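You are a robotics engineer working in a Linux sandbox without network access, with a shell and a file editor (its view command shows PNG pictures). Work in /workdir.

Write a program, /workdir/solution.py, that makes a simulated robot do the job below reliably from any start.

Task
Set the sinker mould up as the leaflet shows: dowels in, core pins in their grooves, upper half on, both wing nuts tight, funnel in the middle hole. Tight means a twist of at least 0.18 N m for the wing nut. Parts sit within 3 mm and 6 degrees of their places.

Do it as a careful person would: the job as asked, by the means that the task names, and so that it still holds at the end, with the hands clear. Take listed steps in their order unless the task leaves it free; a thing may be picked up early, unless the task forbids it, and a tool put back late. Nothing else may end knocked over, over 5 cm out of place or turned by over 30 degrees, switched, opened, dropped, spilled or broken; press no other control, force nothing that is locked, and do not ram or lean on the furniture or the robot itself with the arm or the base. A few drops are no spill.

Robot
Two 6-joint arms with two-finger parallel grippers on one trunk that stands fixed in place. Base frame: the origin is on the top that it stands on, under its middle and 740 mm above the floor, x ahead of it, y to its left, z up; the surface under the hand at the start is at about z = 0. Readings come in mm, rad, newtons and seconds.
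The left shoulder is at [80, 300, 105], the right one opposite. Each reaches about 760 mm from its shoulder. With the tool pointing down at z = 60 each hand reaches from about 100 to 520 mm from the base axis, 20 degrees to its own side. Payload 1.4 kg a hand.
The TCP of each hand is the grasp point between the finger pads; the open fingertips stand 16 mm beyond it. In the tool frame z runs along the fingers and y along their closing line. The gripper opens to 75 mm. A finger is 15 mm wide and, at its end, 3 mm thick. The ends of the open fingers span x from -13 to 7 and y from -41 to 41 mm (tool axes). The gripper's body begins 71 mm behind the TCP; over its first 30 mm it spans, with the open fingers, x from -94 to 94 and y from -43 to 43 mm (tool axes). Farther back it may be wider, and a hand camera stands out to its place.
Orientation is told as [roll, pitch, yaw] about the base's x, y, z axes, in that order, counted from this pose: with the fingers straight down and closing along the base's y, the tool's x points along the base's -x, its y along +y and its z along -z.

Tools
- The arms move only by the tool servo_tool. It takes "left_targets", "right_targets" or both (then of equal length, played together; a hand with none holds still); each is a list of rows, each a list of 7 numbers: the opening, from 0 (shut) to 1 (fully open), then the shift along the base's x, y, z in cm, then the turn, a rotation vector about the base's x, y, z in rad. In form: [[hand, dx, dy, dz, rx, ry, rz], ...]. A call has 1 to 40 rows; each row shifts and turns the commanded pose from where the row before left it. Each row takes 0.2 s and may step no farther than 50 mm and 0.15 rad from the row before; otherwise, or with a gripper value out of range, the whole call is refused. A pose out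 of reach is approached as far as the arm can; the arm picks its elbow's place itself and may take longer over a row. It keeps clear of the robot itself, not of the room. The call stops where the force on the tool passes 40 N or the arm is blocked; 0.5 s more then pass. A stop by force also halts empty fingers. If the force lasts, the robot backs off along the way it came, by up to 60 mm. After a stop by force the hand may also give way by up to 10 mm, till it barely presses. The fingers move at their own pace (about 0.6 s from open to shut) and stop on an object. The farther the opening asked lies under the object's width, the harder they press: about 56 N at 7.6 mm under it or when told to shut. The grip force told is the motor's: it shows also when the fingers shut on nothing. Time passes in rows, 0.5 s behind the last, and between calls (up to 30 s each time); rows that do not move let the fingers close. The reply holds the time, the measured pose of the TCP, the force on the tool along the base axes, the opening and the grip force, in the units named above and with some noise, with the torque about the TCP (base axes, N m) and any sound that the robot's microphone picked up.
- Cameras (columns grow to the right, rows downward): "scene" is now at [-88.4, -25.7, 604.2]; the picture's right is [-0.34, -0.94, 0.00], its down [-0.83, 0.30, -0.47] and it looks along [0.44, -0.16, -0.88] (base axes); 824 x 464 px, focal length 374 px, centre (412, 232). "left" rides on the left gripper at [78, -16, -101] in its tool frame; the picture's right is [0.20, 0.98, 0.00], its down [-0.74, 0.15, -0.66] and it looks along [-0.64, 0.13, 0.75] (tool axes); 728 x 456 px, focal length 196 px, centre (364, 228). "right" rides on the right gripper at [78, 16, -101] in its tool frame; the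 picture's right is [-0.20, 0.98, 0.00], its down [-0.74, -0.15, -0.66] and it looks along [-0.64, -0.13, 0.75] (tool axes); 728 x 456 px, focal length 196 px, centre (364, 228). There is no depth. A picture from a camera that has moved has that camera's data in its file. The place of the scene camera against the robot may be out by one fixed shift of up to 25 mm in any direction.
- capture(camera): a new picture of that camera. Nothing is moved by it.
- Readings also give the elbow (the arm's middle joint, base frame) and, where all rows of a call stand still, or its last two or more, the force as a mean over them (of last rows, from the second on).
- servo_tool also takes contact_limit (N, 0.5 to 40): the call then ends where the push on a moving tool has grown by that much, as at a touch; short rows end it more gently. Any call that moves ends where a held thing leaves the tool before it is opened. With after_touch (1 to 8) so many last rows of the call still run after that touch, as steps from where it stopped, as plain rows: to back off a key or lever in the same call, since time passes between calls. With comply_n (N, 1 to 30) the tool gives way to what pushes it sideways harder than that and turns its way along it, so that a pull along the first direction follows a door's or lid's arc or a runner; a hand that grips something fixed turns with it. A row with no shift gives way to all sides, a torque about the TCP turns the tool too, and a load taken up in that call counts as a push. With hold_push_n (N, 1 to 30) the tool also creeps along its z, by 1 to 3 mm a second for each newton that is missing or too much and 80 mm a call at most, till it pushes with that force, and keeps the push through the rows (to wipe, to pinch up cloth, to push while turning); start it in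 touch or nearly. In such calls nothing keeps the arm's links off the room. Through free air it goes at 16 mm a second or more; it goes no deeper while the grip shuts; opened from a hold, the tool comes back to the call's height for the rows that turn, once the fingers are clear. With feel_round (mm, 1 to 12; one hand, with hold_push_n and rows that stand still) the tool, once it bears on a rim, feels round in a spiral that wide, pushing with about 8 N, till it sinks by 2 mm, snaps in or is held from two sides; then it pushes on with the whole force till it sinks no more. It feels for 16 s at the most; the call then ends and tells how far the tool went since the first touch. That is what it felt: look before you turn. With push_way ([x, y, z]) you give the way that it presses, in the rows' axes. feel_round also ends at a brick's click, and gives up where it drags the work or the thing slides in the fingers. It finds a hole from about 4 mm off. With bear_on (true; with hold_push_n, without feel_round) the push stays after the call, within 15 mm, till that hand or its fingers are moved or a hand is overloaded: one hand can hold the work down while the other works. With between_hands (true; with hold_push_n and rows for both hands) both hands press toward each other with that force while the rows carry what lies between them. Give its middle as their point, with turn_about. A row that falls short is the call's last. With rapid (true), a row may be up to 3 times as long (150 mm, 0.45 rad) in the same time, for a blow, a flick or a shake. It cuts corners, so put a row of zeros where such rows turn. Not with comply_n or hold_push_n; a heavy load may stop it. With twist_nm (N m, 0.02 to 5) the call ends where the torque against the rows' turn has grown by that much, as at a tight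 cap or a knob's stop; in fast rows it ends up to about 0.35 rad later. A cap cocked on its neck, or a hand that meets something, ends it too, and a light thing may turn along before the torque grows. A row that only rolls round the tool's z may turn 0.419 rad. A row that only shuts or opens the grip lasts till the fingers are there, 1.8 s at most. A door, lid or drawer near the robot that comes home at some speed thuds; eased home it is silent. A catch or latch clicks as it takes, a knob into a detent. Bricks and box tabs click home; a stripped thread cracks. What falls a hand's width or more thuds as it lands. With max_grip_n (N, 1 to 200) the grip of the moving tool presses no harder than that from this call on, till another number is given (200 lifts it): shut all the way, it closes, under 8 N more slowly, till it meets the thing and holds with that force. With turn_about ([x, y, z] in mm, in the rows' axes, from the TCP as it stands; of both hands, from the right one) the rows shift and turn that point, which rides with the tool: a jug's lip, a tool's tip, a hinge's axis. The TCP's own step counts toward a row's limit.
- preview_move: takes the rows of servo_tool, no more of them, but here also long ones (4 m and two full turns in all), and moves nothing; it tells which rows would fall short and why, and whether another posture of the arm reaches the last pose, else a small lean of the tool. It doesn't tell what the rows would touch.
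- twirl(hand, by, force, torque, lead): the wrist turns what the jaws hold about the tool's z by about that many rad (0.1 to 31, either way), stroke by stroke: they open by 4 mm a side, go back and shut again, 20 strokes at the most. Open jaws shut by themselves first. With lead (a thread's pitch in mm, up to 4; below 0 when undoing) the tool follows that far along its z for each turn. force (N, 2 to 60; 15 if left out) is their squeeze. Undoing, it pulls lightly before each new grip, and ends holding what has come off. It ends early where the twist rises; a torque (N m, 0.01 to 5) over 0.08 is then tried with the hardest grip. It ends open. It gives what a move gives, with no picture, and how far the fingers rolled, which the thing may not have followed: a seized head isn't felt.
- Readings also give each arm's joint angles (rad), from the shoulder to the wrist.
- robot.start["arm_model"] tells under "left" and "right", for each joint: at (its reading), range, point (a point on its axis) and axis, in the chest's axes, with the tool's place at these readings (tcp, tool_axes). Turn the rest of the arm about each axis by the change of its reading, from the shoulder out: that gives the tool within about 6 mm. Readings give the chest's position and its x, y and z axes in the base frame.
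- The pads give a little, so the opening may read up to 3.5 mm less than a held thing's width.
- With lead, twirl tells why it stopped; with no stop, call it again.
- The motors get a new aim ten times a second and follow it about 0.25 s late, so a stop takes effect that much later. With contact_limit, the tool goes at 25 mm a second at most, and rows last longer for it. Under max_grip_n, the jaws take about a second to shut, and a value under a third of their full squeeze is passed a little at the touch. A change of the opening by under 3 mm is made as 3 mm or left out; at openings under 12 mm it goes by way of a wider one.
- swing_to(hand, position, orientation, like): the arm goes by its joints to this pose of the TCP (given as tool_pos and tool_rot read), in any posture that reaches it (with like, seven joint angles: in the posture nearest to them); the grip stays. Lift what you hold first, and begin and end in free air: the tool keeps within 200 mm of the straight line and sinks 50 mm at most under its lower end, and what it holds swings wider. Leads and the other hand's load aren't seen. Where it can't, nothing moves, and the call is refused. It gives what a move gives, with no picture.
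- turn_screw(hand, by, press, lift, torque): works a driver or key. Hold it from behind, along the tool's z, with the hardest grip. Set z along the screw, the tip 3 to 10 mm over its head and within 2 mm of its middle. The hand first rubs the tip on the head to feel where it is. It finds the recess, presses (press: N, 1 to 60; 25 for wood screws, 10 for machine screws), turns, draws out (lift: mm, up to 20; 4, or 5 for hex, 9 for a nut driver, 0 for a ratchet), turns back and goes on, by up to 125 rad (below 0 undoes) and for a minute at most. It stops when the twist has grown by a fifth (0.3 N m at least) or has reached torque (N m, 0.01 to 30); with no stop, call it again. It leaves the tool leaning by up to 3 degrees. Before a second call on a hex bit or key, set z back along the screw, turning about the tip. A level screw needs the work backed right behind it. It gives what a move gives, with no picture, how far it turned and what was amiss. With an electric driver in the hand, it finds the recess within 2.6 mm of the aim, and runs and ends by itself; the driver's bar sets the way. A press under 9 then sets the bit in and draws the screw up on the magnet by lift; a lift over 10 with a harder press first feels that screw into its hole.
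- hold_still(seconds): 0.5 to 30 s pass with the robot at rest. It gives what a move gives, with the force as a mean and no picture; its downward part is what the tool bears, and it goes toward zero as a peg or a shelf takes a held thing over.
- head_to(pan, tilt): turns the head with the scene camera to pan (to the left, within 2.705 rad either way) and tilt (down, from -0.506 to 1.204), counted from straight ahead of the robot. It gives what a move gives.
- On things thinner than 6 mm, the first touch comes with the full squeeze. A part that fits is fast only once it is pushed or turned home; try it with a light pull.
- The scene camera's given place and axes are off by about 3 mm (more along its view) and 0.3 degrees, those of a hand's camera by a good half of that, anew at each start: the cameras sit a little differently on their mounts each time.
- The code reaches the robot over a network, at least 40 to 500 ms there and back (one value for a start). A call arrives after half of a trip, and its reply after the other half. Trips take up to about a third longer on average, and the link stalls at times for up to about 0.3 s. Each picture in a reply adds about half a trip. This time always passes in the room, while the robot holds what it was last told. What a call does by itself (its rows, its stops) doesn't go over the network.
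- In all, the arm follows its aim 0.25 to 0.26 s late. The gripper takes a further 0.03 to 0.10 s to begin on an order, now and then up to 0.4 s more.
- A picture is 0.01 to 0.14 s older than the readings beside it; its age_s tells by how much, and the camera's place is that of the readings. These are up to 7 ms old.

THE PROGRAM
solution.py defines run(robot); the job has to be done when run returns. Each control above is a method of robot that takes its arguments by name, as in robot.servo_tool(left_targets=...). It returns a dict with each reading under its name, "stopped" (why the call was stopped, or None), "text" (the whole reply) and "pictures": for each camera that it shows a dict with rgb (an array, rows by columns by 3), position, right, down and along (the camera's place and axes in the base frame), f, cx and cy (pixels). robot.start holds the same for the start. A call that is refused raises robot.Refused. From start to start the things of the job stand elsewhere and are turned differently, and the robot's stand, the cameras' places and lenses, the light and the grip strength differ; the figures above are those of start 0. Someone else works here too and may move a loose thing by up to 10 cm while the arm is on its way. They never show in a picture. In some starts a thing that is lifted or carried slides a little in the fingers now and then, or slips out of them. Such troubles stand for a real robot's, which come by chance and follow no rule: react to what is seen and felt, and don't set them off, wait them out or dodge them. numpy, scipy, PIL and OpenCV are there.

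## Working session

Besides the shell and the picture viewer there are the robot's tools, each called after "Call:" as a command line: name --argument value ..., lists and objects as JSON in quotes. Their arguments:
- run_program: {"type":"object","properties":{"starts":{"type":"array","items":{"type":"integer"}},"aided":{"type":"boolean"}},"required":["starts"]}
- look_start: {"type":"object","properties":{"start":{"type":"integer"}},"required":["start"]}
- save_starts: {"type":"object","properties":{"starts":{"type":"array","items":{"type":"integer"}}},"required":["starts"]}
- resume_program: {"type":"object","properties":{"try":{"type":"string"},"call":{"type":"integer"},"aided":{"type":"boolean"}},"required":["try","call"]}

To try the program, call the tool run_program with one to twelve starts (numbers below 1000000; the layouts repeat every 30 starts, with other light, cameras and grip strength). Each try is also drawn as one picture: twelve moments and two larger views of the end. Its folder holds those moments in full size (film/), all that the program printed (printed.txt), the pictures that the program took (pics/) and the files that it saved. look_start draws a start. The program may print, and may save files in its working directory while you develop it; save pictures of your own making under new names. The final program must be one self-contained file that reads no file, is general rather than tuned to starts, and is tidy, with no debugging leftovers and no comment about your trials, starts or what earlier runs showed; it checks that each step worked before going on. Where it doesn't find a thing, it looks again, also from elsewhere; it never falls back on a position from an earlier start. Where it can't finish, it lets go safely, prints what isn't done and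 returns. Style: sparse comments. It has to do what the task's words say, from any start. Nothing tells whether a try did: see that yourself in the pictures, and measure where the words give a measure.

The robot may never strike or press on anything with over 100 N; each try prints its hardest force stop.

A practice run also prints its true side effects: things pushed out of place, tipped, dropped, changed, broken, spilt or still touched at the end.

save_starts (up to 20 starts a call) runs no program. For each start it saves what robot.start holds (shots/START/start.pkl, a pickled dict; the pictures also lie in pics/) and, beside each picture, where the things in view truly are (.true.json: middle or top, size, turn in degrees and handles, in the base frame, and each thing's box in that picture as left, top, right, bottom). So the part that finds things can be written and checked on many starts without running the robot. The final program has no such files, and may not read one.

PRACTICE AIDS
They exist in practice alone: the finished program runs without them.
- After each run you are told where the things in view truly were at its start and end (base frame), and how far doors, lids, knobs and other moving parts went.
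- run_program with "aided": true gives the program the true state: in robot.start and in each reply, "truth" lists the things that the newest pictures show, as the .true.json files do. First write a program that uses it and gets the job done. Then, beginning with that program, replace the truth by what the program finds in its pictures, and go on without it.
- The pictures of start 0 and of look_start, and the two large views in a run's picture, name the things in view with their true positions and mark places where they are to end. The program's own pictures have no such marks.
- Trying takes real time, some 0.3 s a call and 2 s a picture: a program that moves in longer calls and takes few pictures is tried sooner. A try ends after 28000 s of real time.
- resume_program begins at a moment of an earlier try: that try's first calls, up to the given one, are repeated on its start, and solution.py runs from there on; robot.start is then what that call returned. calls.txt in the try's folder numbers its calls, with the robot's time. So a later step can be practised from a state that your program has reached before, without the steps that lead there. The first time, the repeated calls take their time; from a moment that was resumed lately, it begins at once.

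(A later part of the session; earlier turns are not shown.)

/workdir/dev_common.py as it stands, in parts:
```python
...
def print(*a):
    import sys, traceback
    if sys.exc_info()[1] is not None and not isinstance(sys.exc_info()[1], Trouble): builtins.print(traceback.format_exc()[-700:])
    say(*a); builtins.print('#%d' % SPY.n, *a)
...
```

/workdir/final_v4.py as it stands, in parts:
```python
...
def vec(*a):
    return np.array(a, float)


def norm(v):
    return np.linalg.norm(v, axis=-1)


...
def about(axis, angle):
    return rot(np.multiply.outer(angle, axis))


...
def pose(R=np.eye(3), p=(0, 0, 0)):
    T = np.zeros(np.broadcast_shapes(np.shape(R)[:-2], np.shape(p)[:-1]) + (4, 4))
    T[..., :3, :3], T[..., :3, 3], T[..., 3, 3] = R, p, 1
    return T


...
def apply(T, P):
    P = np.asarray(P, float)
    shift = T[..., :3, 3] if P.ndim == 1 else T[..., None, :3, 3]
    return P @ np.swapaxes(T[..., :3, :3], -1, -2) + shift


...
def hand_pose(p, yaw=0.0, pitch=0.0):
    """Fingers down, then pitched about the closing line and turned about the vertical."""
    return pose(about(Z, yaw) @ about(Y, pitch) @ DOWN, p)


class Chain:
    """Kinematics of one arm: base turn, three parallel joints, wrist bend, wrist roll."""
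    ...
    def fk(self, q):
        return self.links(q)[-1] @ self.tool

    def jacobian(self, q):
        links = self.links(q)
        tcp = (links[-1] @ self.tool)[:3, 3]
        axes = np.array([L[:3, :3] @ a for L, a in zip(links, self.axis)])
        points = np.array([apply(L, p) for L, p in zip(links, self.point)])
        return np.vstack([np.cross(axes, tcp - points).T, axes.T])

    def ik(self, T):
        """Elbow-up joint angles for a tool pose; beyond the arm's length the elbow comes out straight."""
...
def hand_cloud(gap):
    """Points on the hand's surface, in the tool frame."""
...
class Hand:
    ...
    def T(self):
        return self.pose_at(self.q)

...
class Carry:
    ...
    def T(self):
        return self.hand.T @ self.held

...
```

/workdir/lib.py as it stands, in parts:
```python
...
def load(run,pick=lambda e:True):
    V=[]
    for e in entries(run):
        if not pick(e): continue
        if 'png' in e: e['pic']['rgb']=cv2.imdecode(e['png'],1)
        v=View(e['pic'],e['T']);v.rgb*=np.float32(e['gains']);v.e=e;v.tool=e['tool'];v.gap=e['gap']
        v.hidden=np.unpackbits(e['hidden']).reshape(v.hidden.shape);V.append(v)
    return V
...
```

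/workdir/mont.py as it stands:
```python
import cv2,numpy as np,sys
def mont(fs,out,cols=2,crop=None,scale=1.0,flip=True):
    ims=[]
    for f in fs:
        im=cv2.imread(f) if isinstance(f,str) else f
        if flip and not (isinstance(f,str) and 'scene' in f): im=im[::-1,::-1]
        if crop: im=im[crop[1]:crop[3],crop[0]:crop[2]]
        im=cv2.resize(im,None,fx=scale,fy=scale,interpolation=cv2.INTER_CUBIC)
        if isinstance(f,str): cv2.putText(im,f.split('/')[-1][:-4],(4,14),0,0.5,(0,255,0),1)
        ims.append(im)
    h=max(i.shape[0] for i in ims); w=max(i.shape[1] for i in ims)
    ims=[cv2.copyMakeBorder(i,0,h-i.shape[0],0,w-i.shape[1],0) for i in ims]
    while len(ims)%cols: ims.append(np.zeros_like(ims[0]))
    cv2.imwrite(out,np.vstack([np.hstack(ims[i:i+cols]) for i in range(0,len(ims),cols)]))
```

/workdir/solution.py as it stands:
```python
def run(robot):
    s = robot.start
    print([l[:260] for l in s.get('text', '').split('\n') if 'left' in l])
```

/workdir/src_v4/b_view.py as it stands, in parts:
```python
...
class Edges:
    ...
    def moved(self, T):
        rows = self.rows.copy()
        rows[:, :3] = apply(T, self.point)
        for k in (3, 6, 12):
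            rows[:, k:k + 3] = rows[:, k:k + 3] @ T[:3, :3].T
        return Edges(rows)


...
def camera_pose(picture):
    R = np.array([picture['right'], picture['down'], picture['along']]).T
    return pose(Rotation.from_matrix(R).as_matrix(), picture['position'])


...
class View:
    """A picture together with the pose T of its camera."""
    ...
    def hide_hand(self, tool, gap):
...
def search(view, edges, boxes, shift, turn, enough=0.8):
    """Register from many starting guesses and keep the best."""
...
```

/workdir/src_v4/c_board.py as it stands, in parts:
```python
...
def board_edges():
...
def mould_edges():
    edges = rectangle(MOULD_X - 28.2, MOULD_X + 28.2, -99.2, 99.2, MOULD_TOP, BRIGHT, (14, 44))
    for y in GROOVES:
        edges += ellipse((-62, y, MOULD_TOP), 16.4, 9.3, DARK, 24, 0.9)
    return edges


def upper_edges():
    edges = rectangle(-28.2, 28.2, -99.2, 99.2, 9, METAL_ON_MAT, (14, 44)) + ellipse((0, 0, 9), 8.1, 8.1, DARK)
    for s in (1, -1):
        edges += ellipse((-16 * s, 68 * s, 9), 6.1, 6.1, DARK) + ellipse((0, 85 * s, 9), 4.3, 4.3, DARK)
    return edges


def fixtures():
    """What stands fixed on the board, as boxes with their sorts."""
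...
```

```bash
cd /workdir && cp final_v4.py solution.py && cat > t_ct.py <<'EOF'
from lib import *
s=pickle.load(open('shots/1/start.pkl','rb'))
chest=pose(np.eye(3),s['chest position'])
L=Chain(s['arm_model']['left'],chest);R=Chain(s['arm_model']['right'],chest)
for q,F,M in (([1.401,0.674,1.154,1.04,1.676,1.115],[-2.8,6.3,8.4],[-0.11,0.04,0.03]),([1.398,0.684,1.145,1.044,1.665,1.115],[-3.3,8.8,16],[-0.19,0.09,-0.05])):
    q=vec(*q);T=L.fk(q);J=L.jacobian(q);w=np.r_[F,1000*vec(*M)]
    print(T[:3,3],'tau',J.T@w/1000)
    links=L.links(q);print(np.array([apply(A,p) for A,p in zip(links,L.point)]))
    print('axes',T[:3,:3].T)
    P=apply(T,hand_cloud(27));d=norm((P-(80,-300,0))[:,:2]);k=np.argsort(d)[:5];print(np.c_[P[k],d[k],hand_cloud(27)[k]])
qr=R.ik(hand_pose(R.point[0]*(1,1,0)+about(Z,-1.0)@(280,0,160),-1.0,-0.3));print(qr)
print(np.array([apply(A,p) for A,p in zip(R.links(qr),R.point)]))
EOF
python3 t_ct.py; python3 -c "
import cv2
a=cv2.imread('runs/057_start391/film/11_598s.png');print(a.shape)
cv2.imwrite('o.png',cv2.resize(a[a.shape[0]//4:,a.shape[1]*2//5:],None,fx=2.4,fy=2.4,interpolation=cv2.INTER_CUBIC))"
```

```text
[ 120.37 -180.79   67.25] tau [ 0.94 -3.75 -0.98  1.1  -0.55 -0.1 ]
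[[  60.1   300.     64.1 ]
 [  63.5   280.29  105.  ]
 [  91.34  117.89  311.31]
 [ 133.89 -130.66  306.96]
 [ 143.73 -187.87  246.39]
 [ 142.59 -159.09  201.99]]
axes [[-0.95  0.24 -0.21]
 [ 0.28  0.94 -0.2 ]
 [ 0.15 -0.25 -0.96]]
[[  96.46 -218.33  137.97   83.31   -1.25  -56.    -62.  ]
 [ 109.02 -221.53  140.75   83.66  -14.5   -56.    -62.  ]
 [  83.91 -215.13  135.19   84.96   12.    -56.    -62.  ]
 [ 111.86 -220.82  269.46   85.36  -44.    -80.   -185.  ]
 [ 121.57 -224.74  143.52   85.98  -27.75  -56.    -62.  ]]
[ 120.11 -181.7    65.35] tau [ 1.11 -7.24 -2.68  1.31 -0.85 -0.18]
[[  60.1   300.     64.1 ]
 [  63.56  280.3   105.  ]
 [  92.24  115.96  309.65]
 [ 135.54 -132.45  305.05]
 [ 145.5  -189.34  244.19]
 [ 143.85 -160.42  199.9 ]]
axes [[-0.95  0.24 -0.2 ]
 [ 0.28  0.94 -0.2 ]
 [ 0.14 -0.24 -0.96]]
[[  97.01 -219.46  136.21   82.31   -1.25  -56.    -62.  ]
 [ 109.59 -222.68  138.84   82.79  -14.5   -56.    -62.  ]
 [  84.42 -216.25  133.59   83.86   12.    -56.    -62.  ]
 [ 113.89 -222.36  267.51   84.72  -44.    -80.   -185.  ]
 [ 122.18 -225.89  141.46   85.27  -27.75  -56.    -62.  ]]
[-1.   -0.07  1.75  1.17  1.57  0.  ]
[[  60.1  -300.     64.1 ]
 [  70.95 -316.8   105.  ]
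 [  60.72 -300.94  368.36]
 [ 195.74 -511.25  402.59]
 [ 227.87 -561.43  343.47]
 [ 213.13 -538.45  298.14]]
(400, 640, 3)
```

View /workdir/o.png

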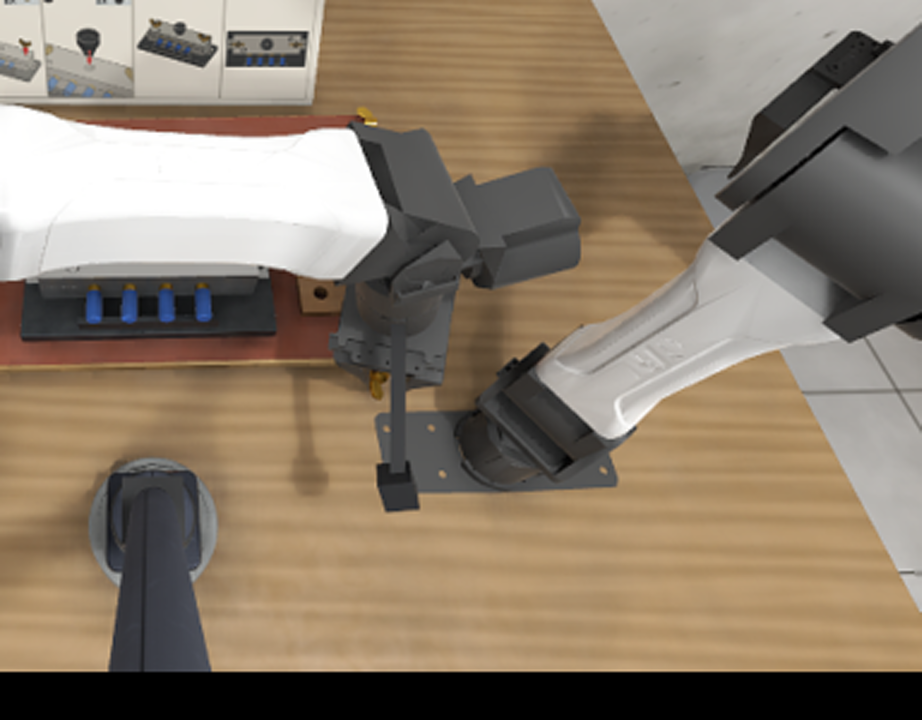

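```bash
cd /workdir; cat > t_391.py <<'EOF'
from lib import *
import json
d='runs/053_start391/pics/'
base=pose(p=(-290,0,0))
E,BX=board_edges()+mould_edges()+upper_edges().moved(UPPER_SEAT),[s for s,_ in fixtures()]
for n in (391,397,427,433,438,443,477,483,488):
    f=glob.glob(d+'%03d_*.json'%n)[0]
    pic=json.load(open(f));pic['rgb']=cv2.imread(f[:-4]+'png')[:,:,::-1].copy()
    v=View(pic,base@camera_pose(pic))
    cam=pose(Rotation.from_matrix(np.c_[(0.2,0.98,0),(-0.74,0.15,-0.66),(-0.64,0.13,0.75)]).as_matrix(),(78,-16,-101))
    rd=inv(base)@v.T@inv(cam)
    v.hide_hand(v.T@inv(cam),28)
    g,s,_=search(v,E,BX,18,0.05)
    T=inv(base)@v.T@inv(cam)
    print(n,g,s,'read',rd[:3,3].round(0),'true',T[:3,3].round(0),'tips',apply(T,[(7,15,16),(7,-15,16)]).round(0).tolist())
EOF
python3 t_391.py; diff <(sed -n '/def solids/,/def relief/p' src_ctx9/g_bench.py) <(sed -n '/def solids/,/def relief/p' src/g_bench.py); cat t_18.py | head -50
```

```text
391 219 317 read [ 132. -179.   67.] true [ 122. -190.   64.] tips [[112.0, -182.0, 45.0], [120.0, -210.0, 52.0]]
397 177 265 read [ 133. -185.   29.] true [ 123. -196.   26.] tips [[113.0, -187.0, 7.0], [121.0, -216.0, 13.0]]
427 251 480 read [ 119. -181.   70.] true [ 107. -194.   69.] tips [[108.0, -183.0, 48.0], [99.0, -211.0, 55.0]]
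433 155 332 read [ 133. -188.   25.] true [ 119. -195.   29.] tips [[119.0, -183.0, 8.0], [110.0, -211.0, 15.0]]
438 180 355 read [ 131. -190.   29.] true [ 118. -199.   32.] tips [[118.0, -188.0, 12.0], [109.0, -216.0, 19.0]]
443 190 361 read [ 128. -186.   31.] true [ 117. -196.   33.] tips [[118.0, -185.0, 13.0], [108.0, -213.0, 19.0]]
477 211 372 read [ 139. -186.   67.] true [ 129. -197.   59.] tips [[118.0, -186.0, 43.0], [119.0, -215.0, 49.0]]
483 125 333 read [ 135. -194.   36.] true [ 113. -193.   59.] tips [[101.0, -182.0, 43.0], [103.0, -211.0, 48.0]]
488 130 334 read [ 133. -194.   32.] true [ 120. -201.   60.] tips [[104.0, -188.0, 49.0], [108.0, -218.0, 51.0]]
1c1
<     def solids(self, without=()):
---
>     def solids(self, without=(), column=70):
3c3,4
<         solids = [(corners(solid), *(('grey', None) if sort == 'stud' else (sort, solid))) for solid, sort in fixtures()]
---
>         solids = [(corners(solid), *(('grey', None) if sort == 'stud' else (sort, solid)))
>                   for solid, sort in fixtures()]
9c10,11
<                     solids.append((apply(part.T, piece), colour, box(*np.c_[piece.min(0), piece.max(0)].ravel(), part.T)))
---
>                     bounds = box(*np.c_[piece.min(0), piece.max(0)].ravel(), part.T)
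>                     solids.append((apply(part.T, piece), colour, bounds))
12,13c14,15
<             solids += [(foot + lathe((70, 0), (70, 178)), 'dark', None),
<                        (foot + grid((-58, 58), (-118, 118), (0, 12)), 'dark', None)]
---
>             solids += [(foot + lathe((column, 0), (column, 178)), 'dark', None),
>                        (foot + grid((-41, 41), (-109, 109), (0, 2)), 'dark', None)]
16c18
<     def relief(self, without=()):
---
>     def relief(self, without=(), column=70):
exec(open('t_rb.py').read().rsplit('if __name__',1)[0])
Hand.clears=lambda s,p,o:True
latest[18]='049_start348'
def both(B,p,seat):
    o=[]
    for col in (70,42):
        t0=time.time(); m=plan(B.hands,B.relief([p],col),p.T,goal_station(B.hands,p.kind,seat),())
        o.append('NONE' if m is None else '%.1f %s%s %s > %s (%ds)'%(m.cost,m.hand.side[0],m.width,show(m.start@m.grip),m.end[:2,3].round(),time.time()-t0))
    return ' || '.join(o)
if sys.argv[1]=='0':
    B,b=scene(18); B.parts=[p for p in B.parts if p.kind in (NUT,FUNNEL)]+[Part(UPPER,UPPER_REST)]
    for T in (pose(p=(-163,-179,14)),shifted(pose(about(Z,1.0))@DOWEL.rests[1],(-174,-195,0)),shifted(pose(about(Z,-.56))@DOWEL.rests[1],(-174,-195,0))):
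        p=Part(DOWEL,T); B.parts.append(p)
        for d in [(0,0),(3,9),(-3,-9)]:
            setbase(B,b,d); print(d,both(B,p,SEATS[DOWEL][1]),flush=True)
        B.parts.pop()
else:
    for l in (1,3,17,18,20):
        B,b=scene(l); setbase(B,b,(0,0))
        for p in B.every(NUT):
            if cramped(B.hands,p.T): print(l,both(B,p,SEATS[NUT][1]),flush=True)
```

```bash
cd /workdir; ls; wc -l src/*.py
```

```text
G.pkl
G2.pkl
__pycache__
ba0.py
ba1.py
ba2.py
dev_common.py
dev_exp1.py
dev_exp10.py
dev_exp11.py
dev_exp12.py
dev_exp13.py
dev_exp2.py
dev_exp3.py
dev_exp4.py
dev_exp5.py
dev_exp6.py
dev_exp7.py
dev_exp8.py
dev_exp9.py
dev_sab.py
dev_sab2.py
dev_sab3.py
ed.py
em.py
f.sh
final.py
final_v1.py
final_v2.py
final_v3.py
final_v4.py
fing.py
lib.py
mk.sh
mont.py
o.png
o0.txt
o1.txt
pics
reg.pkl
runs
sh.sh
shots
solution.py
src
src_ctx5
src_ctx6
src_ctx7
src_ctx8
src_ctx9
src_old
src_v2
src_v3
src_v4
start0
t_169.py
t_173.py
t_18.py
t_385.py
t_391.py
t_45.py
t_a.py
t_a1.py
t_a2.py
t_a3.py
t_a4.py
t_a5.py
t_b.py
t_c.py
t_c2.py
t_cf.py
t_ch.py
t_cov.py
t_ct.py
t_d.py
t_d2.py
t_e.py
t_esc.py
t_f.py
t_fr.py
t_fr2.py
t_ft.py
t_ft2.py
t_g.py
t_gs.py
t_h.py
t_h2.py
t_kin.py
t_nf.py
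t_ns.py
t_p.py
t_pin.py
t_pl.py
t_pv.py
t_rb.py
t_reg.py
t_s2.py
t_s3.py
t_sc.py
t_scene.py
t_sh.py
t_sl.py
t_sp.py
t_st.py
t_up.py
t_v.py
t_x.py
   162 src/a_kin.py
   218 src/b_view.py
    54 src/c_board.py
   161 src/d_parts.py
   263 src/e_find.py
   234 src/f_hand.py
   241 src/g_bench.py
   263 src/h_plan.py
   165 src/i_eyes.py
   317 src/j_skill.py
   169 src/k_job.py
  2247 total
```

```bash
cd /workdir; cat src/g_bench.py src/f_hand.py
```

```text
# ---------------------------------------------------------------- the bench: what stands where, and moving about it

CLEARANCE, BARE_COLUMN, RAISED = 14, 42, (-0.07, 1.73, 1.18, 1.57)


class Bench:
    def __init__(self, robot):
        self.robot, self.parts, self.leaflet = robot, [], None
        self.fixed_edges, self.fixed_boxes = board_edges(), [solid for solid, _ in fixtures()]
        self.gains, self.clearance = np.ones(3), CLEARANCE
        self.base = self.find_board()
        self.hands = [Hand(robot, side, self.base) for side in ('right', 'left')]

    # ---- the board and the leaflet, from the head

    def find_board(self):
        """The robot's base frame as seen from the board."""
        for aim in (None, (0, 1.0), (-0.4, 0.9), (0.4, 0.9)):
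            if aim:
                self.robot.head_to(pan=aim[0], tilt=aim[1])
            picture = self.robot.capture(camera='scene')['pictures']['scene']
            view = View(picture, camera_pose(picture))
            cells = grid(np.arange(-100, 800, 4), np.arange(-700, 700, 4), [BOARD_TOP])
            colour = sample(view.rgb, view.project(cells).reshape(225, -1, 2)) + 1
            r, g, b = np.moveaxis(colour, -1, 0)
            red = (r * b > 1.12 * g * g) & (r > 1.4 * g) & view.shows(cells).reshape(225, -1)
            _, labels, stats, _ = cv2.connectedComponentsWithStats(cv2.morphologyEx(
                red.astype(np.uint8), cv2.MORPH_OPEN, np.ones((3, 3), np.uint8)))
            if len(stats) < 2:
                continue
            patch = cells[labels.ravel() == 1 + stats[1:, cv2.CC_STAT_AREA].argmax(), :2]
            centre, _, angle = cv2.minAreaRect(patch.astype(np.float32))
            guess = inv(pose(about(Z, wrap(np.radians(angle), np.pi / 2)), (*centre, 0)))
            view.T = guess @ view.T
            good, seen, _ = search(view, self.fixed_edges + mould_edges(), self.fixed_boxes, 15, 0.015, 0.96)
            if good > max(300, 0.6 * seen):
                found = view.T @ inv(camera_pose(picture))
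                yaw = np.arctan2(found[1, 0], found[0, 0])
                middle = apply(inv(found), (0, 0, 0))
                self.head_fix = found
                return inv(pose(about(Z, -yaw), (middle[0], middle[1], 0)))
        raise Trouble('the casting board is not in sight')

    def find_feet(self):
        """Place the robot anew by its hands, whose readings are truer than the head's."""
        offsets = [np.array([(T - self.base @ hand.chain.fk(q))[:3, 3] for q, T, _ in hand.sightings])
                   for hand in self.hands if len(hand.sightings) > 2]
        if offsets:
            shift = np.average([d.mean(0) for d in offsets], 0, [1 / (d.var(0).sum() + 2) for d in offsets]) * (1, 1, 0)
            self.base = shifted(self.base, shift)
            for hand in self.hands:
                hand.base, hand.errors[:3] = self.base, hand.errors[:3] - shift

    def overview(self):
        picture = self.robot.capture(camera='scene')['pictures']['scene']
        view = View(picture, self.head_fix @ camera_pose(picture))
        for hand in self.hands:
            for piece in hand.outline():
                view.fill(view.hidden, piece)
        edges, boxes, mat = self.marks()
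        register(view, edges, boxes, (3, 0.005), (3, 2, 1.5))
        self.gains = view.balance(mat[~blocked(view.T[:3, 3], mat, boxes)], self.gains)
        return view

    def find_leaflet(self, view):
        """Fit the sheet's lower edge and corners: pale inside, table outside."""
        r, g, b = np.moveaxis(view.rgb, -1, 0)
        pale = ((b > 0.72 * r) & (g > 110)).astype(np.float32)
        across = np.linspace(-200, 200, 15)
        inside = [(3, y, 5) for y in across] + [(0.72 * z, s * 205, z) for s in (1, -1) for z in (8, 20, 32, 44)]
        outside = [(-6, y, 0) for y in across] + [(0.72 * z, s * 217, z) for s in (1, -1) for z in (8, 20, 32, 44)]
        tries = grid(np.arange(150, 330, 3), np.arange(-250, 251, 5), degrees(-10, 10, 1))
        T, score = pose(about(Z, tries[:, 2]), tries * (1, 1, 0)), 0
        for points, sign in ((inside, 1), (outside, -1)):
            for point in points:
                u, v = np.clip(view.project(apply(T, point)), 0, view.size - 1).astype(int).T
                score = score + sign * pale[v, u] / len(points)
        best = tries[score > score.max() - 0.02].mean(0)
        self.leaflet = pose(about(Z, best[2]), best * (1, 1, 0)) if score.max() > 0.4 else None

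    # ---- the model of the bench

    def every(self, kind):
        return [part for part in self.parts if part.kind is kind and part.refusals < 3]

    def boxes(self, without=()):
        boxes = list(self.fixed_boxes)
        for part in self.parts:
            if part not in without and part.T is not None:
                low, high = part.kind.points.min(0), part.kind.points.max(0)
                boxes.append(box(*np.c_[low, high].ravel(), part.T))
        return boxes

    def marks(self):
        """The edges that place a picture, the boxes that may hide them, and spots of bare mat."""
        edges, boxes = self.fixed_edges + mould_edges(), self.boxes()
        for part in self.every(UPPER):
            if part.done or not part.handled:
                edges += upper_edges().moved(part.T if part.done else UPPER_REST)
        return edges, boxes, grid(np.arange(-135, 136, 10), np.arange(-250, 251, 10), [BOARD_TOP])

    def solids(self, without=(), column=70):
        """Everything known as convex pieces: its points, its colour and, if it can hide a part, its box."""
        solids = [(corners(solid), *(('grey', None) if sort == 'stud' else (sort, solid)))
                  for solid, sort in fixtures()]
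        solids += [(lathe((2.5, STUD_TOP - 1), (2.5, STUD_TOP)) + (x, y, 0), 'brass', None) for x, y in STUDS]
        for part in self.parts:
            if part not in without and part.T is not None:
                for k, piece in enumerate(part.kind.pieces):
                    colour = ('blue', 'brass', 'grey')[k] if part.kind is PIN else part.kind.colour
                    bounds = box(*np.c_[piece.min(0), piece.max(0)].ravel(), part.T)
                    solids.append((apply(part.T, piece), colour, bounds))
        for hand in self.hands:
            foot = hand.foot() * (1, 1, 0)
            solids += [(foot + lathe((column, 0), (column, 178)), 'dark', None),
                       (foot + grid((-41, 41), (-109, 109), (0, 2)), 'dark', None)]
        return solids + [(apply(self.base, lathe((r, 0), (r, z))), 'dark', None) for r, z in ((65, 60), (45, 400))]

    def relief(self, without=(), column=70):
        return Relief([points for points, _, _ in self.solids(without, column)], self.leaflet)

    def backdrop(self, without=()):
        sheet = [(0.73 * z + x, y, z) for x in (-3, 60) for y in (-215, 215) for z in (0, 255)]
        faces = [(apply(part.T, grid((-26, 26), (-70, 70), [9])), 'bright', None)
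                 for part in self.every(UPPER) if part.done]
        behind = [] if self.leaflet is None else [(apply(self.leaflet, sheet), 'grey', None)]
        return behind + self.solids(without) + faces

    # ---- free moves

    def route(self, hand, goal, relief, cloud, clearance):
        """Joint readings that lead to the goal with room to spare, or None."""
        start = hand.q
        ends = hand.rough_pose(np.array([start, goal]))
        radii = (2, 7, 16)
        end_room = relief.headroom(ends, cloud, radii)[:, None] - 1.5

        def free(path):
            q = np.vstack([np.linspace(a, b, int(np.abs(b - a).max() / 0.02) + 2)
                           for a, b in zip([start] + path, path)])
            T = hand.rough_pose(q)
            away = norm(T[:, None, :3, 3] - ends[:, :3, 3]) + 100 * norm(T[:, None, :3, 0] - ends[:, :3, 0])
            need = np.where(away < 4 * vec(*radii)[:, None, None], end_room + 0.1 * away,
                            np.maximum(end_room + 0.3 * away, 3))
            return np.all(relief.headroom(T, cloud, radii) > np.minimum(need.min(-1), clearance))

        def raised(q, T, height):
            for lean in (0, 0.15, 0.3, 0.5, 0.8):
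                inward = unit((hand.foot() - T[:3, 3]) * (1, 1, 0))
                over = hand.rough(nudged(T, np.r_[height * Z, lean * np.cross(Z, inward)]))
                if hand.chain.margin(over) > 0.03 and np.abs(over - q).max() < 1.3:
                    return over
            return q - (0, height / 350, 0, 0, 0, 0)

        def paths():
            yield [goal]
            for top in (60, 90, 115, 140, 170, 210):
                yield [raised(q, T, top - T[2, 3]) for q, T in zip((start, goal), ends) if T[2, 3] < top] + [goal]
            chance = np.random.default_rng(0)
            for k in range(400):
                top, aside = chance.uniform(40, 200), chance.normal(0, 25 * (k % 2), (2, 3)) * (1, 1, 0)
                beside = shifted(backed(ends, 50 * (k % 3 == 0)), aside)
                a, b = (raised(q, T, max(top - T[2, 3], 0)) for q, T in zip((start, goal), beside))
                between = a + (b - a) * chance.uniform(0, 1, 6) + chance.normal((0, -0.3, 0, 0, 0, 0), 0.25)
                if hand.chain.margin(between) > 0.05:
                    yield [a, between, b, goal]

        found = filter(free, paths())
        first = next(found, None)
        if first and any(cramped(self.hands, T) for T in ends):
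            tries = itertools.chain([first], itertools.islice(found, 15))
            return next((path for path in tries if hand.clears(path, hand.opening)), first)
        return first

    def travel(self, hand, T, without=(), load=()):
        """Take the hand to T through free air, after putting the other one out of the way."""
        other = self.hands[hand is self.hands[0]]
        if not other.parked:
            self.park(other)
        self.move(hand, hand.solve(T), without, load)
        hand.parked = False

    def move(self, hand, goal, without=(), load=()):
        cloud, relief = np.vstack([hand_cloud(max(hand.gap, 75 * hand.opening)), *load]), self.relief(without)

        def go(q, clearance):
            path = self.route(hand, q, relief, cloud, clearance)
            if path and not hand.follow([hand.q] + path):
                raise Trouble('the %s hand was stopped: %s' % (hand.side, hand.reply['stopped']))
            return path

        for clearance in (self.clearance, 8, 8, 8):
            if go(goal, clearance):
                if np.abs(hand.q - goal).max() < 0.1:
                    return
                say('#%d' % SPY.n, 'SHORT', hand.side, (hand.q - goal).round(2))
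                # The arm halts short of the robot's own body, so it starts anew from a raised posture.
                if not go(np.r_[hand.q[0], RAISED, hand.q[5]], 8):
                    self.edge_away(hand, relief, cloud)
            elif clearance == 8 and not self.edge_away(hand, relief, cloud):
                break
        raise NoWay('no free way for the %s hand' % hand.side)

    def edge_away(self, hand, relief, cloud):
        """Take a short step out of a tight spot. False if no step gains room."""
        steps = 25 * unit(grid((0, -1, 1), (0, -1, 1), (0, 1)))
        P = apply(hand.T, cloud) + np.multiply.outer((0.3, 0.6, 1), steps)[:, :, None]
        near, touching = ((relief.height(P, r) + r / 2 - P[..., 2]).clip(0, 10).sum(-1) for r in (16, 2))
        possible = (touching.max(0) <= touching[0, 0]) & (hand.margin(shifted(hand.T, steps)) > 0)
        k = np.where(possible, near.sum(0) + 5 * touching.sum(0), np.inf).argmin()
        return k > 0 and hand.straight(shifted(hand.T, steps[k]))

    def park(self, hand):
        foot = hand.chain.point[0]
        side = np.sign(foot[1])
        spot = foot * (1, 1, 0) + about(Z, side * 1.0) @ (280, 0, 160)
        self.move(hand, hand.chain.ik(hand_pose(spot, side * 1.0, -0.3)))
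        hand.parked = True

    def viewpoint(self, hand, point, distance, heading=None, earlier=()):
        """A free tool pose with the point in plain view, or None. Without a heading: aslant, unlike earlier views."""
        tries = grid(circle(24), degrees(-45, 15, 15), (-15, 15, 50), (distance, distance + 20, distance + 45))
        T = hand_pose(point, tries[:, 0], tries[:, 1]) @ pose(p=-np.c_[tries[:, 2], 0 * tries[:, 0], tries[:, 3]])
        q, eye = hand.rough(T), apply(T, hand.mount[:3, 3])
        cost = abs(tries[:, 1]) + (tries[:, 3] - distance) / 60
        if heading is None:
            way = unit(eye - point)
            cost += 0.2 * np.abs(q - hand.q).max(1) + 3 * abs(np.arcsin(way[:, 2]) - 1.03)
            for view in earlier:
                cost += 3 * ramp(np.arccos(np.minimum(way @ unit(view.T[:3, 3] - point), 1)), 0.95, 0)
        else:
            cost += abs(tries[:, 1]) + abs(wrap(tries[:, 0] - heading)) - tries[:, 2] / 100
        others = [solid for solid in self.boxes() if np.any(abs(apply(inv(solid[0]), point)) > solid[1])]
        cost += 3 * blocked(point + 3 * Z, eye, others)
        ok = (hand.chain.margin(q) > 0.08) & (self.relief().headroom(T, hand_cloud(75), [16])[0] > self.clearance - 2)
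        return T[np.where(ok, cost, np.inf).argmin()] if ok.any() else None

    def look(self, hand, cover=(), loaded=False):
        return hand.look(self.marks(), cover, loaded)


# ---------------------------------------------------------------- the arms

def as_rows(steps, opening):
    return [[float(x) for x in (opening, *(e[:3] / 10), *e[3:])] for e in steps]


def to_column(hands, T):
    """The level way from a pose to the nearer arm's column."""
    return min(((hand.foot() - T[:3, 3]) * (1, 1, 0) for hand in hands), key=norm)


def cramped(hands, T):
    return norm(to_column(hands, T)) < 200


class Hand:
    """One arm. Poses are true poses in the board's frame; the hand camera keeps the readings honest."""

    SIGMA = np.r_[15, 15, 5, 0.02, 0.02, 0.03, [0.04] * 6, [0.005] * 6, 0.003, 0.003, 0.015, 0.03]

    def __init__(self, robot, side, base):
        self.robot, self.side, self.base = robot, side, base
        start = robot.start
        chest = pose(Rotation.from_matrix(np.array(start['chest axes']).T).as_matrix(), start['chest position'])
        self.chain = Chain(start['arm_model'][side], chest)
        self.take(start)
        self.opening, self.gains, self.parked = 1.0, np.ones(3), False
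        self.told_mount = inv(self.read) @ camera_pose(start['pictures'][side])
        self.mount = self.told_mount
        self.errors, self.sightings = np.zeros(22), []
        self.fix, self.fix_q = np.zeros(6), self.q
        self.frame = base

    def take(self, reply):
        self.reply = reply
        R = Rotation.from_euler('xyz', reply[self.side + '_tool_rot']).as_matrix() @ DOWN
        self.read = pose(R, reply[self.side + '_tool_pos'])
        self.q = self.chain.ik(self.read)
        self.gap = reply[self.side + '_finger_gap']
        self.force = np.array(reply.get(self.side + '_mean force', reply[self.side + '_contact_force']))
        self.torque = np.array(reply[self.side + '_torque'])

    # ---- from readings to the true pose

    def error_terms(self, q):
        """How each joint's error depends on the unknowns: offset, scale and sag."""
        upper, fore, tip = q[1], q[1] + q[2] - 0.24, q[1] + q[2] + q[3] - np.pi / 2
        hand = np.cos(tip) * np.sin(q[4])
        sag = np.zeros((6, 4))
        sag[1:5] = np.diag([5 * np.sin(upper) + 4 * np.sin(fore), 4 * np.sin(fore), hand + 0.5 * np.sin(tip),
                            np.sin(tip) * np.cos(q[4])])
        return np.c_[np.eye(6), np.diag(q - (0.5, 0.4, 1.5, 1.2, 1.57, 0)), sag]

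    def model(self, q):
        return self.frame @ self.chain.fk(q + self.error_terms(q) @ self.errors[6:])

    def local_fix(self, q):
        return self.fix * np.exp(-np.sum((q - self.fix_q) ** 2) / 0.5)

    def pose_at(self, q):
        return nudged(self.model(q), self.local_fix(q))

    @property
    def T(self):
        return self.pose_at(self.q)

    def solve(self, T):
        """Joint readings that put the tool truly at T."""
        q = self.rough(T)
        for _ in range(3):
            q = self.chain.ik(inv(self.frame) @ nudged(T, -self.local_fix(q))) - self.error_terms(q) @ self.errors[6:]
        return q

    def rough(self, T):
        """The same to a few millimetres, for many poses at once."""
        return self.chain.ik(inv(self.frame) @ T) - self.errors[6:12]

    def rough_pose(self, q):
        return self.frame @ self.chain.fk(q + self.errors[6:12])

    def margin(self, T):
        return self.chain.margin(self.rough(T))

    def learn(self, q, T, info, loaded):
        """Take in a sighting of the true tool pose, known with the given information. Gives its doubt in mm."""
        spread = np.linalg.inv(info + np.diag([1e-3] * 3 + [10] * 3))
        loose = np.diag([0.5] * 3 + [0.0025] * 3) ** 2
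        if not loaded:
            self.sightings = self.sightings[-45:] + [(q, T, np.linalg.inv(spread + loose))]
            for _ in range(3):
                H, g = np.diag(self.SIGMA ** -2.0), -self.errors / self.SIGMA ** 2
                for qk, Tk, W in self.sightings:
                    terms, M = self.error_terms(qk), self.model(qk)
                    arm = np.kron(np.eye(2), self.frame[:3, :3]) @ self.chain.jacobian(qk + terms @ self.errors[6:])
                    foot = np.eye(6)
                    foot[:3, 3:] = np.cross(np.eye(3), M[:3, 3] - self.foot()).T
                    J, r = np.c_[foot, arm @ terms], gap_to(M, Tk)
                    W = W / (1 + r @ W @ r / 30) if len(self.sightings) > 4 else W
                    H, g = H + J.T @ W @ J, g + J.T @ W @ r
                self.errors = self.errors + np.linalg.solve(H, g)
                self.frame = nudged(pose(p=self.foot()), self.errors[:6]) @ pose(p=-self.foot()) @ self.base
        loose = loose * (50 if loaded else 4)
        self.fix, self.fix_q = loose @ np.linalg.solve(loose + spread, gap_to(self.model(q), T)), q
        return np.sqrt(np.trace(spread[:3, :3]))

    def foot(self):
        return apply(self.base, self.chain.point[0])

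    def outline(self):
        """Convex pieces that enclose the arm, for leaving it out of the head's pictures."""
        links = self.chain.links(self.q)
        joints = [apply(self.base @ L, p) for L, p in zip(links, [*self.chain.point[:4], self.chain.wrist])]
        joints = [joints[0] * (1, 1, 0), *joints[1:], apply(self.T, (-44, 0, -100))]
        ball = lathe((38, -38), (54, 0), (38, 38), n=10)
        cloud = apply(self.T, hand_cloud(self.gap))
        return [np.vstack([a + ball, b + ball]) for a, b in zip(joints, joints[1:])] + [cloud]

    def find_mount(self, pictures):
        """Place the camera on the hand by the outline of the open fingers."""
        found = []
        for picture, gap in pictures:
            view = View(picture, self.told_mount)
            good, seen, _ = register(view, finger_edges(gap), (), (2.5, 0.002), (8, 5, 3, 2, 1.5))
            if good > 0.6 * seen:
                found.append(gap_to(self.told_mount, view.T))
        if found:
            self.mount = nudged(self.told_mount, np.median(found, axis=0))

    def look(self, marks, cover=(), loaded=False):
        """Take a picture and place it against the board's edges; cover lists what the hand carries."""
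        edges, boxes, mat = marks
        view = View(self.robot.capture(camera=self.side)['pictures'][self.side], self.T @ self.mount)
        view.hide_hand(self.T, self.gap)
        bare, guess = view.hidden.copy(), view.T
        for piece in cover:
            view.fill(view.hidden, apply(self.T, piece))
        view.hidden = cv2.dilate(view.hidden, np.ones((3, 3), np.uint8))
        edges = edges[unit(guess[:3, 3] - edges.point)[:, 2] > 0.22]
        good, seen, H = register(view, edges, boxes, (4, 0.02), (6, 4, 2.5, 1.5))
        if len(self.sightings) < 3 or (seen > 100 and good < 0.5 * seen):
            first, view.T = (view.T, good, seen, H), guess
            good, seen, H = search(view, edges, boxes, *((18, 0.05) if not self.sightings else (5, 0.025)))
            if good <= first[1] * (1.15 if self.sightings else 1):
                view.T, good, seen, H = first
        view.fit = good, seen
        T, view.doubt = view.T @ inv(self.mount), 2.0
        jump = norm(gap_to(self.T, T)[:3]) * (len(self.sightings) > 3)
        if good >= 25 and good >= seen * np.interp(jump, (1.5, 5), (0.5, 0.8)):
            lever = np.eye(6)
            lever[:3, 3:] = np.cross(np.eye(3), view.T[:3, 3] - T[:3, 3]).T
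            view.doubt = min(self.learn(self.q, T, lever.T @ H @ lever, loaded), 2.0)
        view.T, view.tool = self.T @ self.mount, self.T
        view.jump = gap_to(guess @ inv(self.mount), self.T)
        self.gains = view.balance(mat[~blocked(view.T[:3, 3], mat, boxes)], self.gains)
        view.hidden = bare
        return view

    # ---- moving

    def clears(self, path, opening):
        """Whether the arm keeps clear of the robot itself on its way through these joint readings."""
        poses = self.chain.fk(np.vstack([self.q] + [np.linspace(a, b, 7)[1:] for a, b in zip([self.q] + path, path)]))
        rows = as_rows(gap_to(poses[:-1], poses[1:]), opening)
        try:
            return 'fall short' not in self.robot.preview_move(**{self.side + '_targets': rows})['text']
        except self.robot.Refused:
            return False

    def send(self, steps, **options):
        rows = as_rows(steps, self.opening)
        for k in range(0, len(rows), 40):
            try:
                self.take(self.robot.servo_tool(**{self.side + '_targets': rows[k:k + 40]}, **options))
            except self.robot.Refused as refusal:
                raise Trouble('a move was refused: %s' % refusal)
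            if self.reply['stopped']:
                return False
        return True

    def follow(self, path, pace=30.0, turn=0.13, rest=0, **options):
        """Make the steps that lead from the first of these joint readings through the others."""
        steps, last = [], self.chain.fk(path[0])
        for a, b in zip(path, path[1:]):
            n = 1
            while True:
                poses = np.array([last, *self.chain.fk(np.linspace(a, b, n + 1)[1:])])
                leg = gap_to(poses[:-1], poses[1:])
                excess = max(norm(leg[:, :3]).max() / pace, norm(leg[:, 3:]).max() / turn)
                if excess <= 1:
                    break
                n = max(n + 1, int(n * excess))
            steps, last = steps + list(leg), poses[-1]
        return self.send(steps + [np.zeros(6)] * rest, **options)

    def through(self, poses, start=None, **options):
        """Move through true poses. Given a start, the steps count from there and leave any offset from it as it is."""
        path = [self.solve(T) for T in poses]
        if self.chain.margin(np.array(path)).min() < -0.1:
            raise NoWay('a move leaves the reach of the %s arm' % self.side)
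        return self.follow([self.q if start is None else self.solve(start)] + path, 45.0, 0.148, **options)

    def straight(self, T, pace=12.0, **options):
        e = gap_to(self.T, T)
        n = int(max(norm(e[:3]) / pace, norm(e[3:]) / 0.1)) + 1
        return self.through([nudged(self.T, e * (i + 1) / n) for i in range(n)], **options)

    def glide(self, T, way, run=9.0, across=0.8, rounds=2):
        """Come to T along a way in short steps, which keeps the slack in the joints on one side."""
        for _ in range(rounds):
            self.straight(shifted(T, -run * way))
            for left in (0.6 * run, 0.3 * run, 0):
                e = gap_to(self.T, shifted(T, -left * way))
                self.straight(nudged(self.T, 0.75 * e + 0.25 * np.r_[e[:3] @ way * way, 0, 0, 0]))
            miss = T[:3, 3] - self.T[:3, 3]
            if norm(miss - miss @ way * way) < across:
                break

    def sink(self, depth, **options):
        """Go straight down, without correcting anything."""
        n = int(abs(depth) / 3) + 1
        return self.send([np.r_[-depth / n * self.frame[2, :3], 0, 0, 0]] * n + [np.zeros(6)] * 2, **options)

    def withdraw(self, distance):
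        """Back away along the fingers, as far as the arm can."""
        for way in (distance, distance / 2):
            if self.margin(self.T @ pose(p=-way * Z)) > -0.05:
                return self.straight(self.T @ pose(p=-way * Z))
        return False

    def grip(self, gap, force=None):
        self.opening = float(np.clip(gap / 75, 0, 1))
        self.send([np.zeros(6)] * 2, **({'max_grip_n': force} if force else {}))
```

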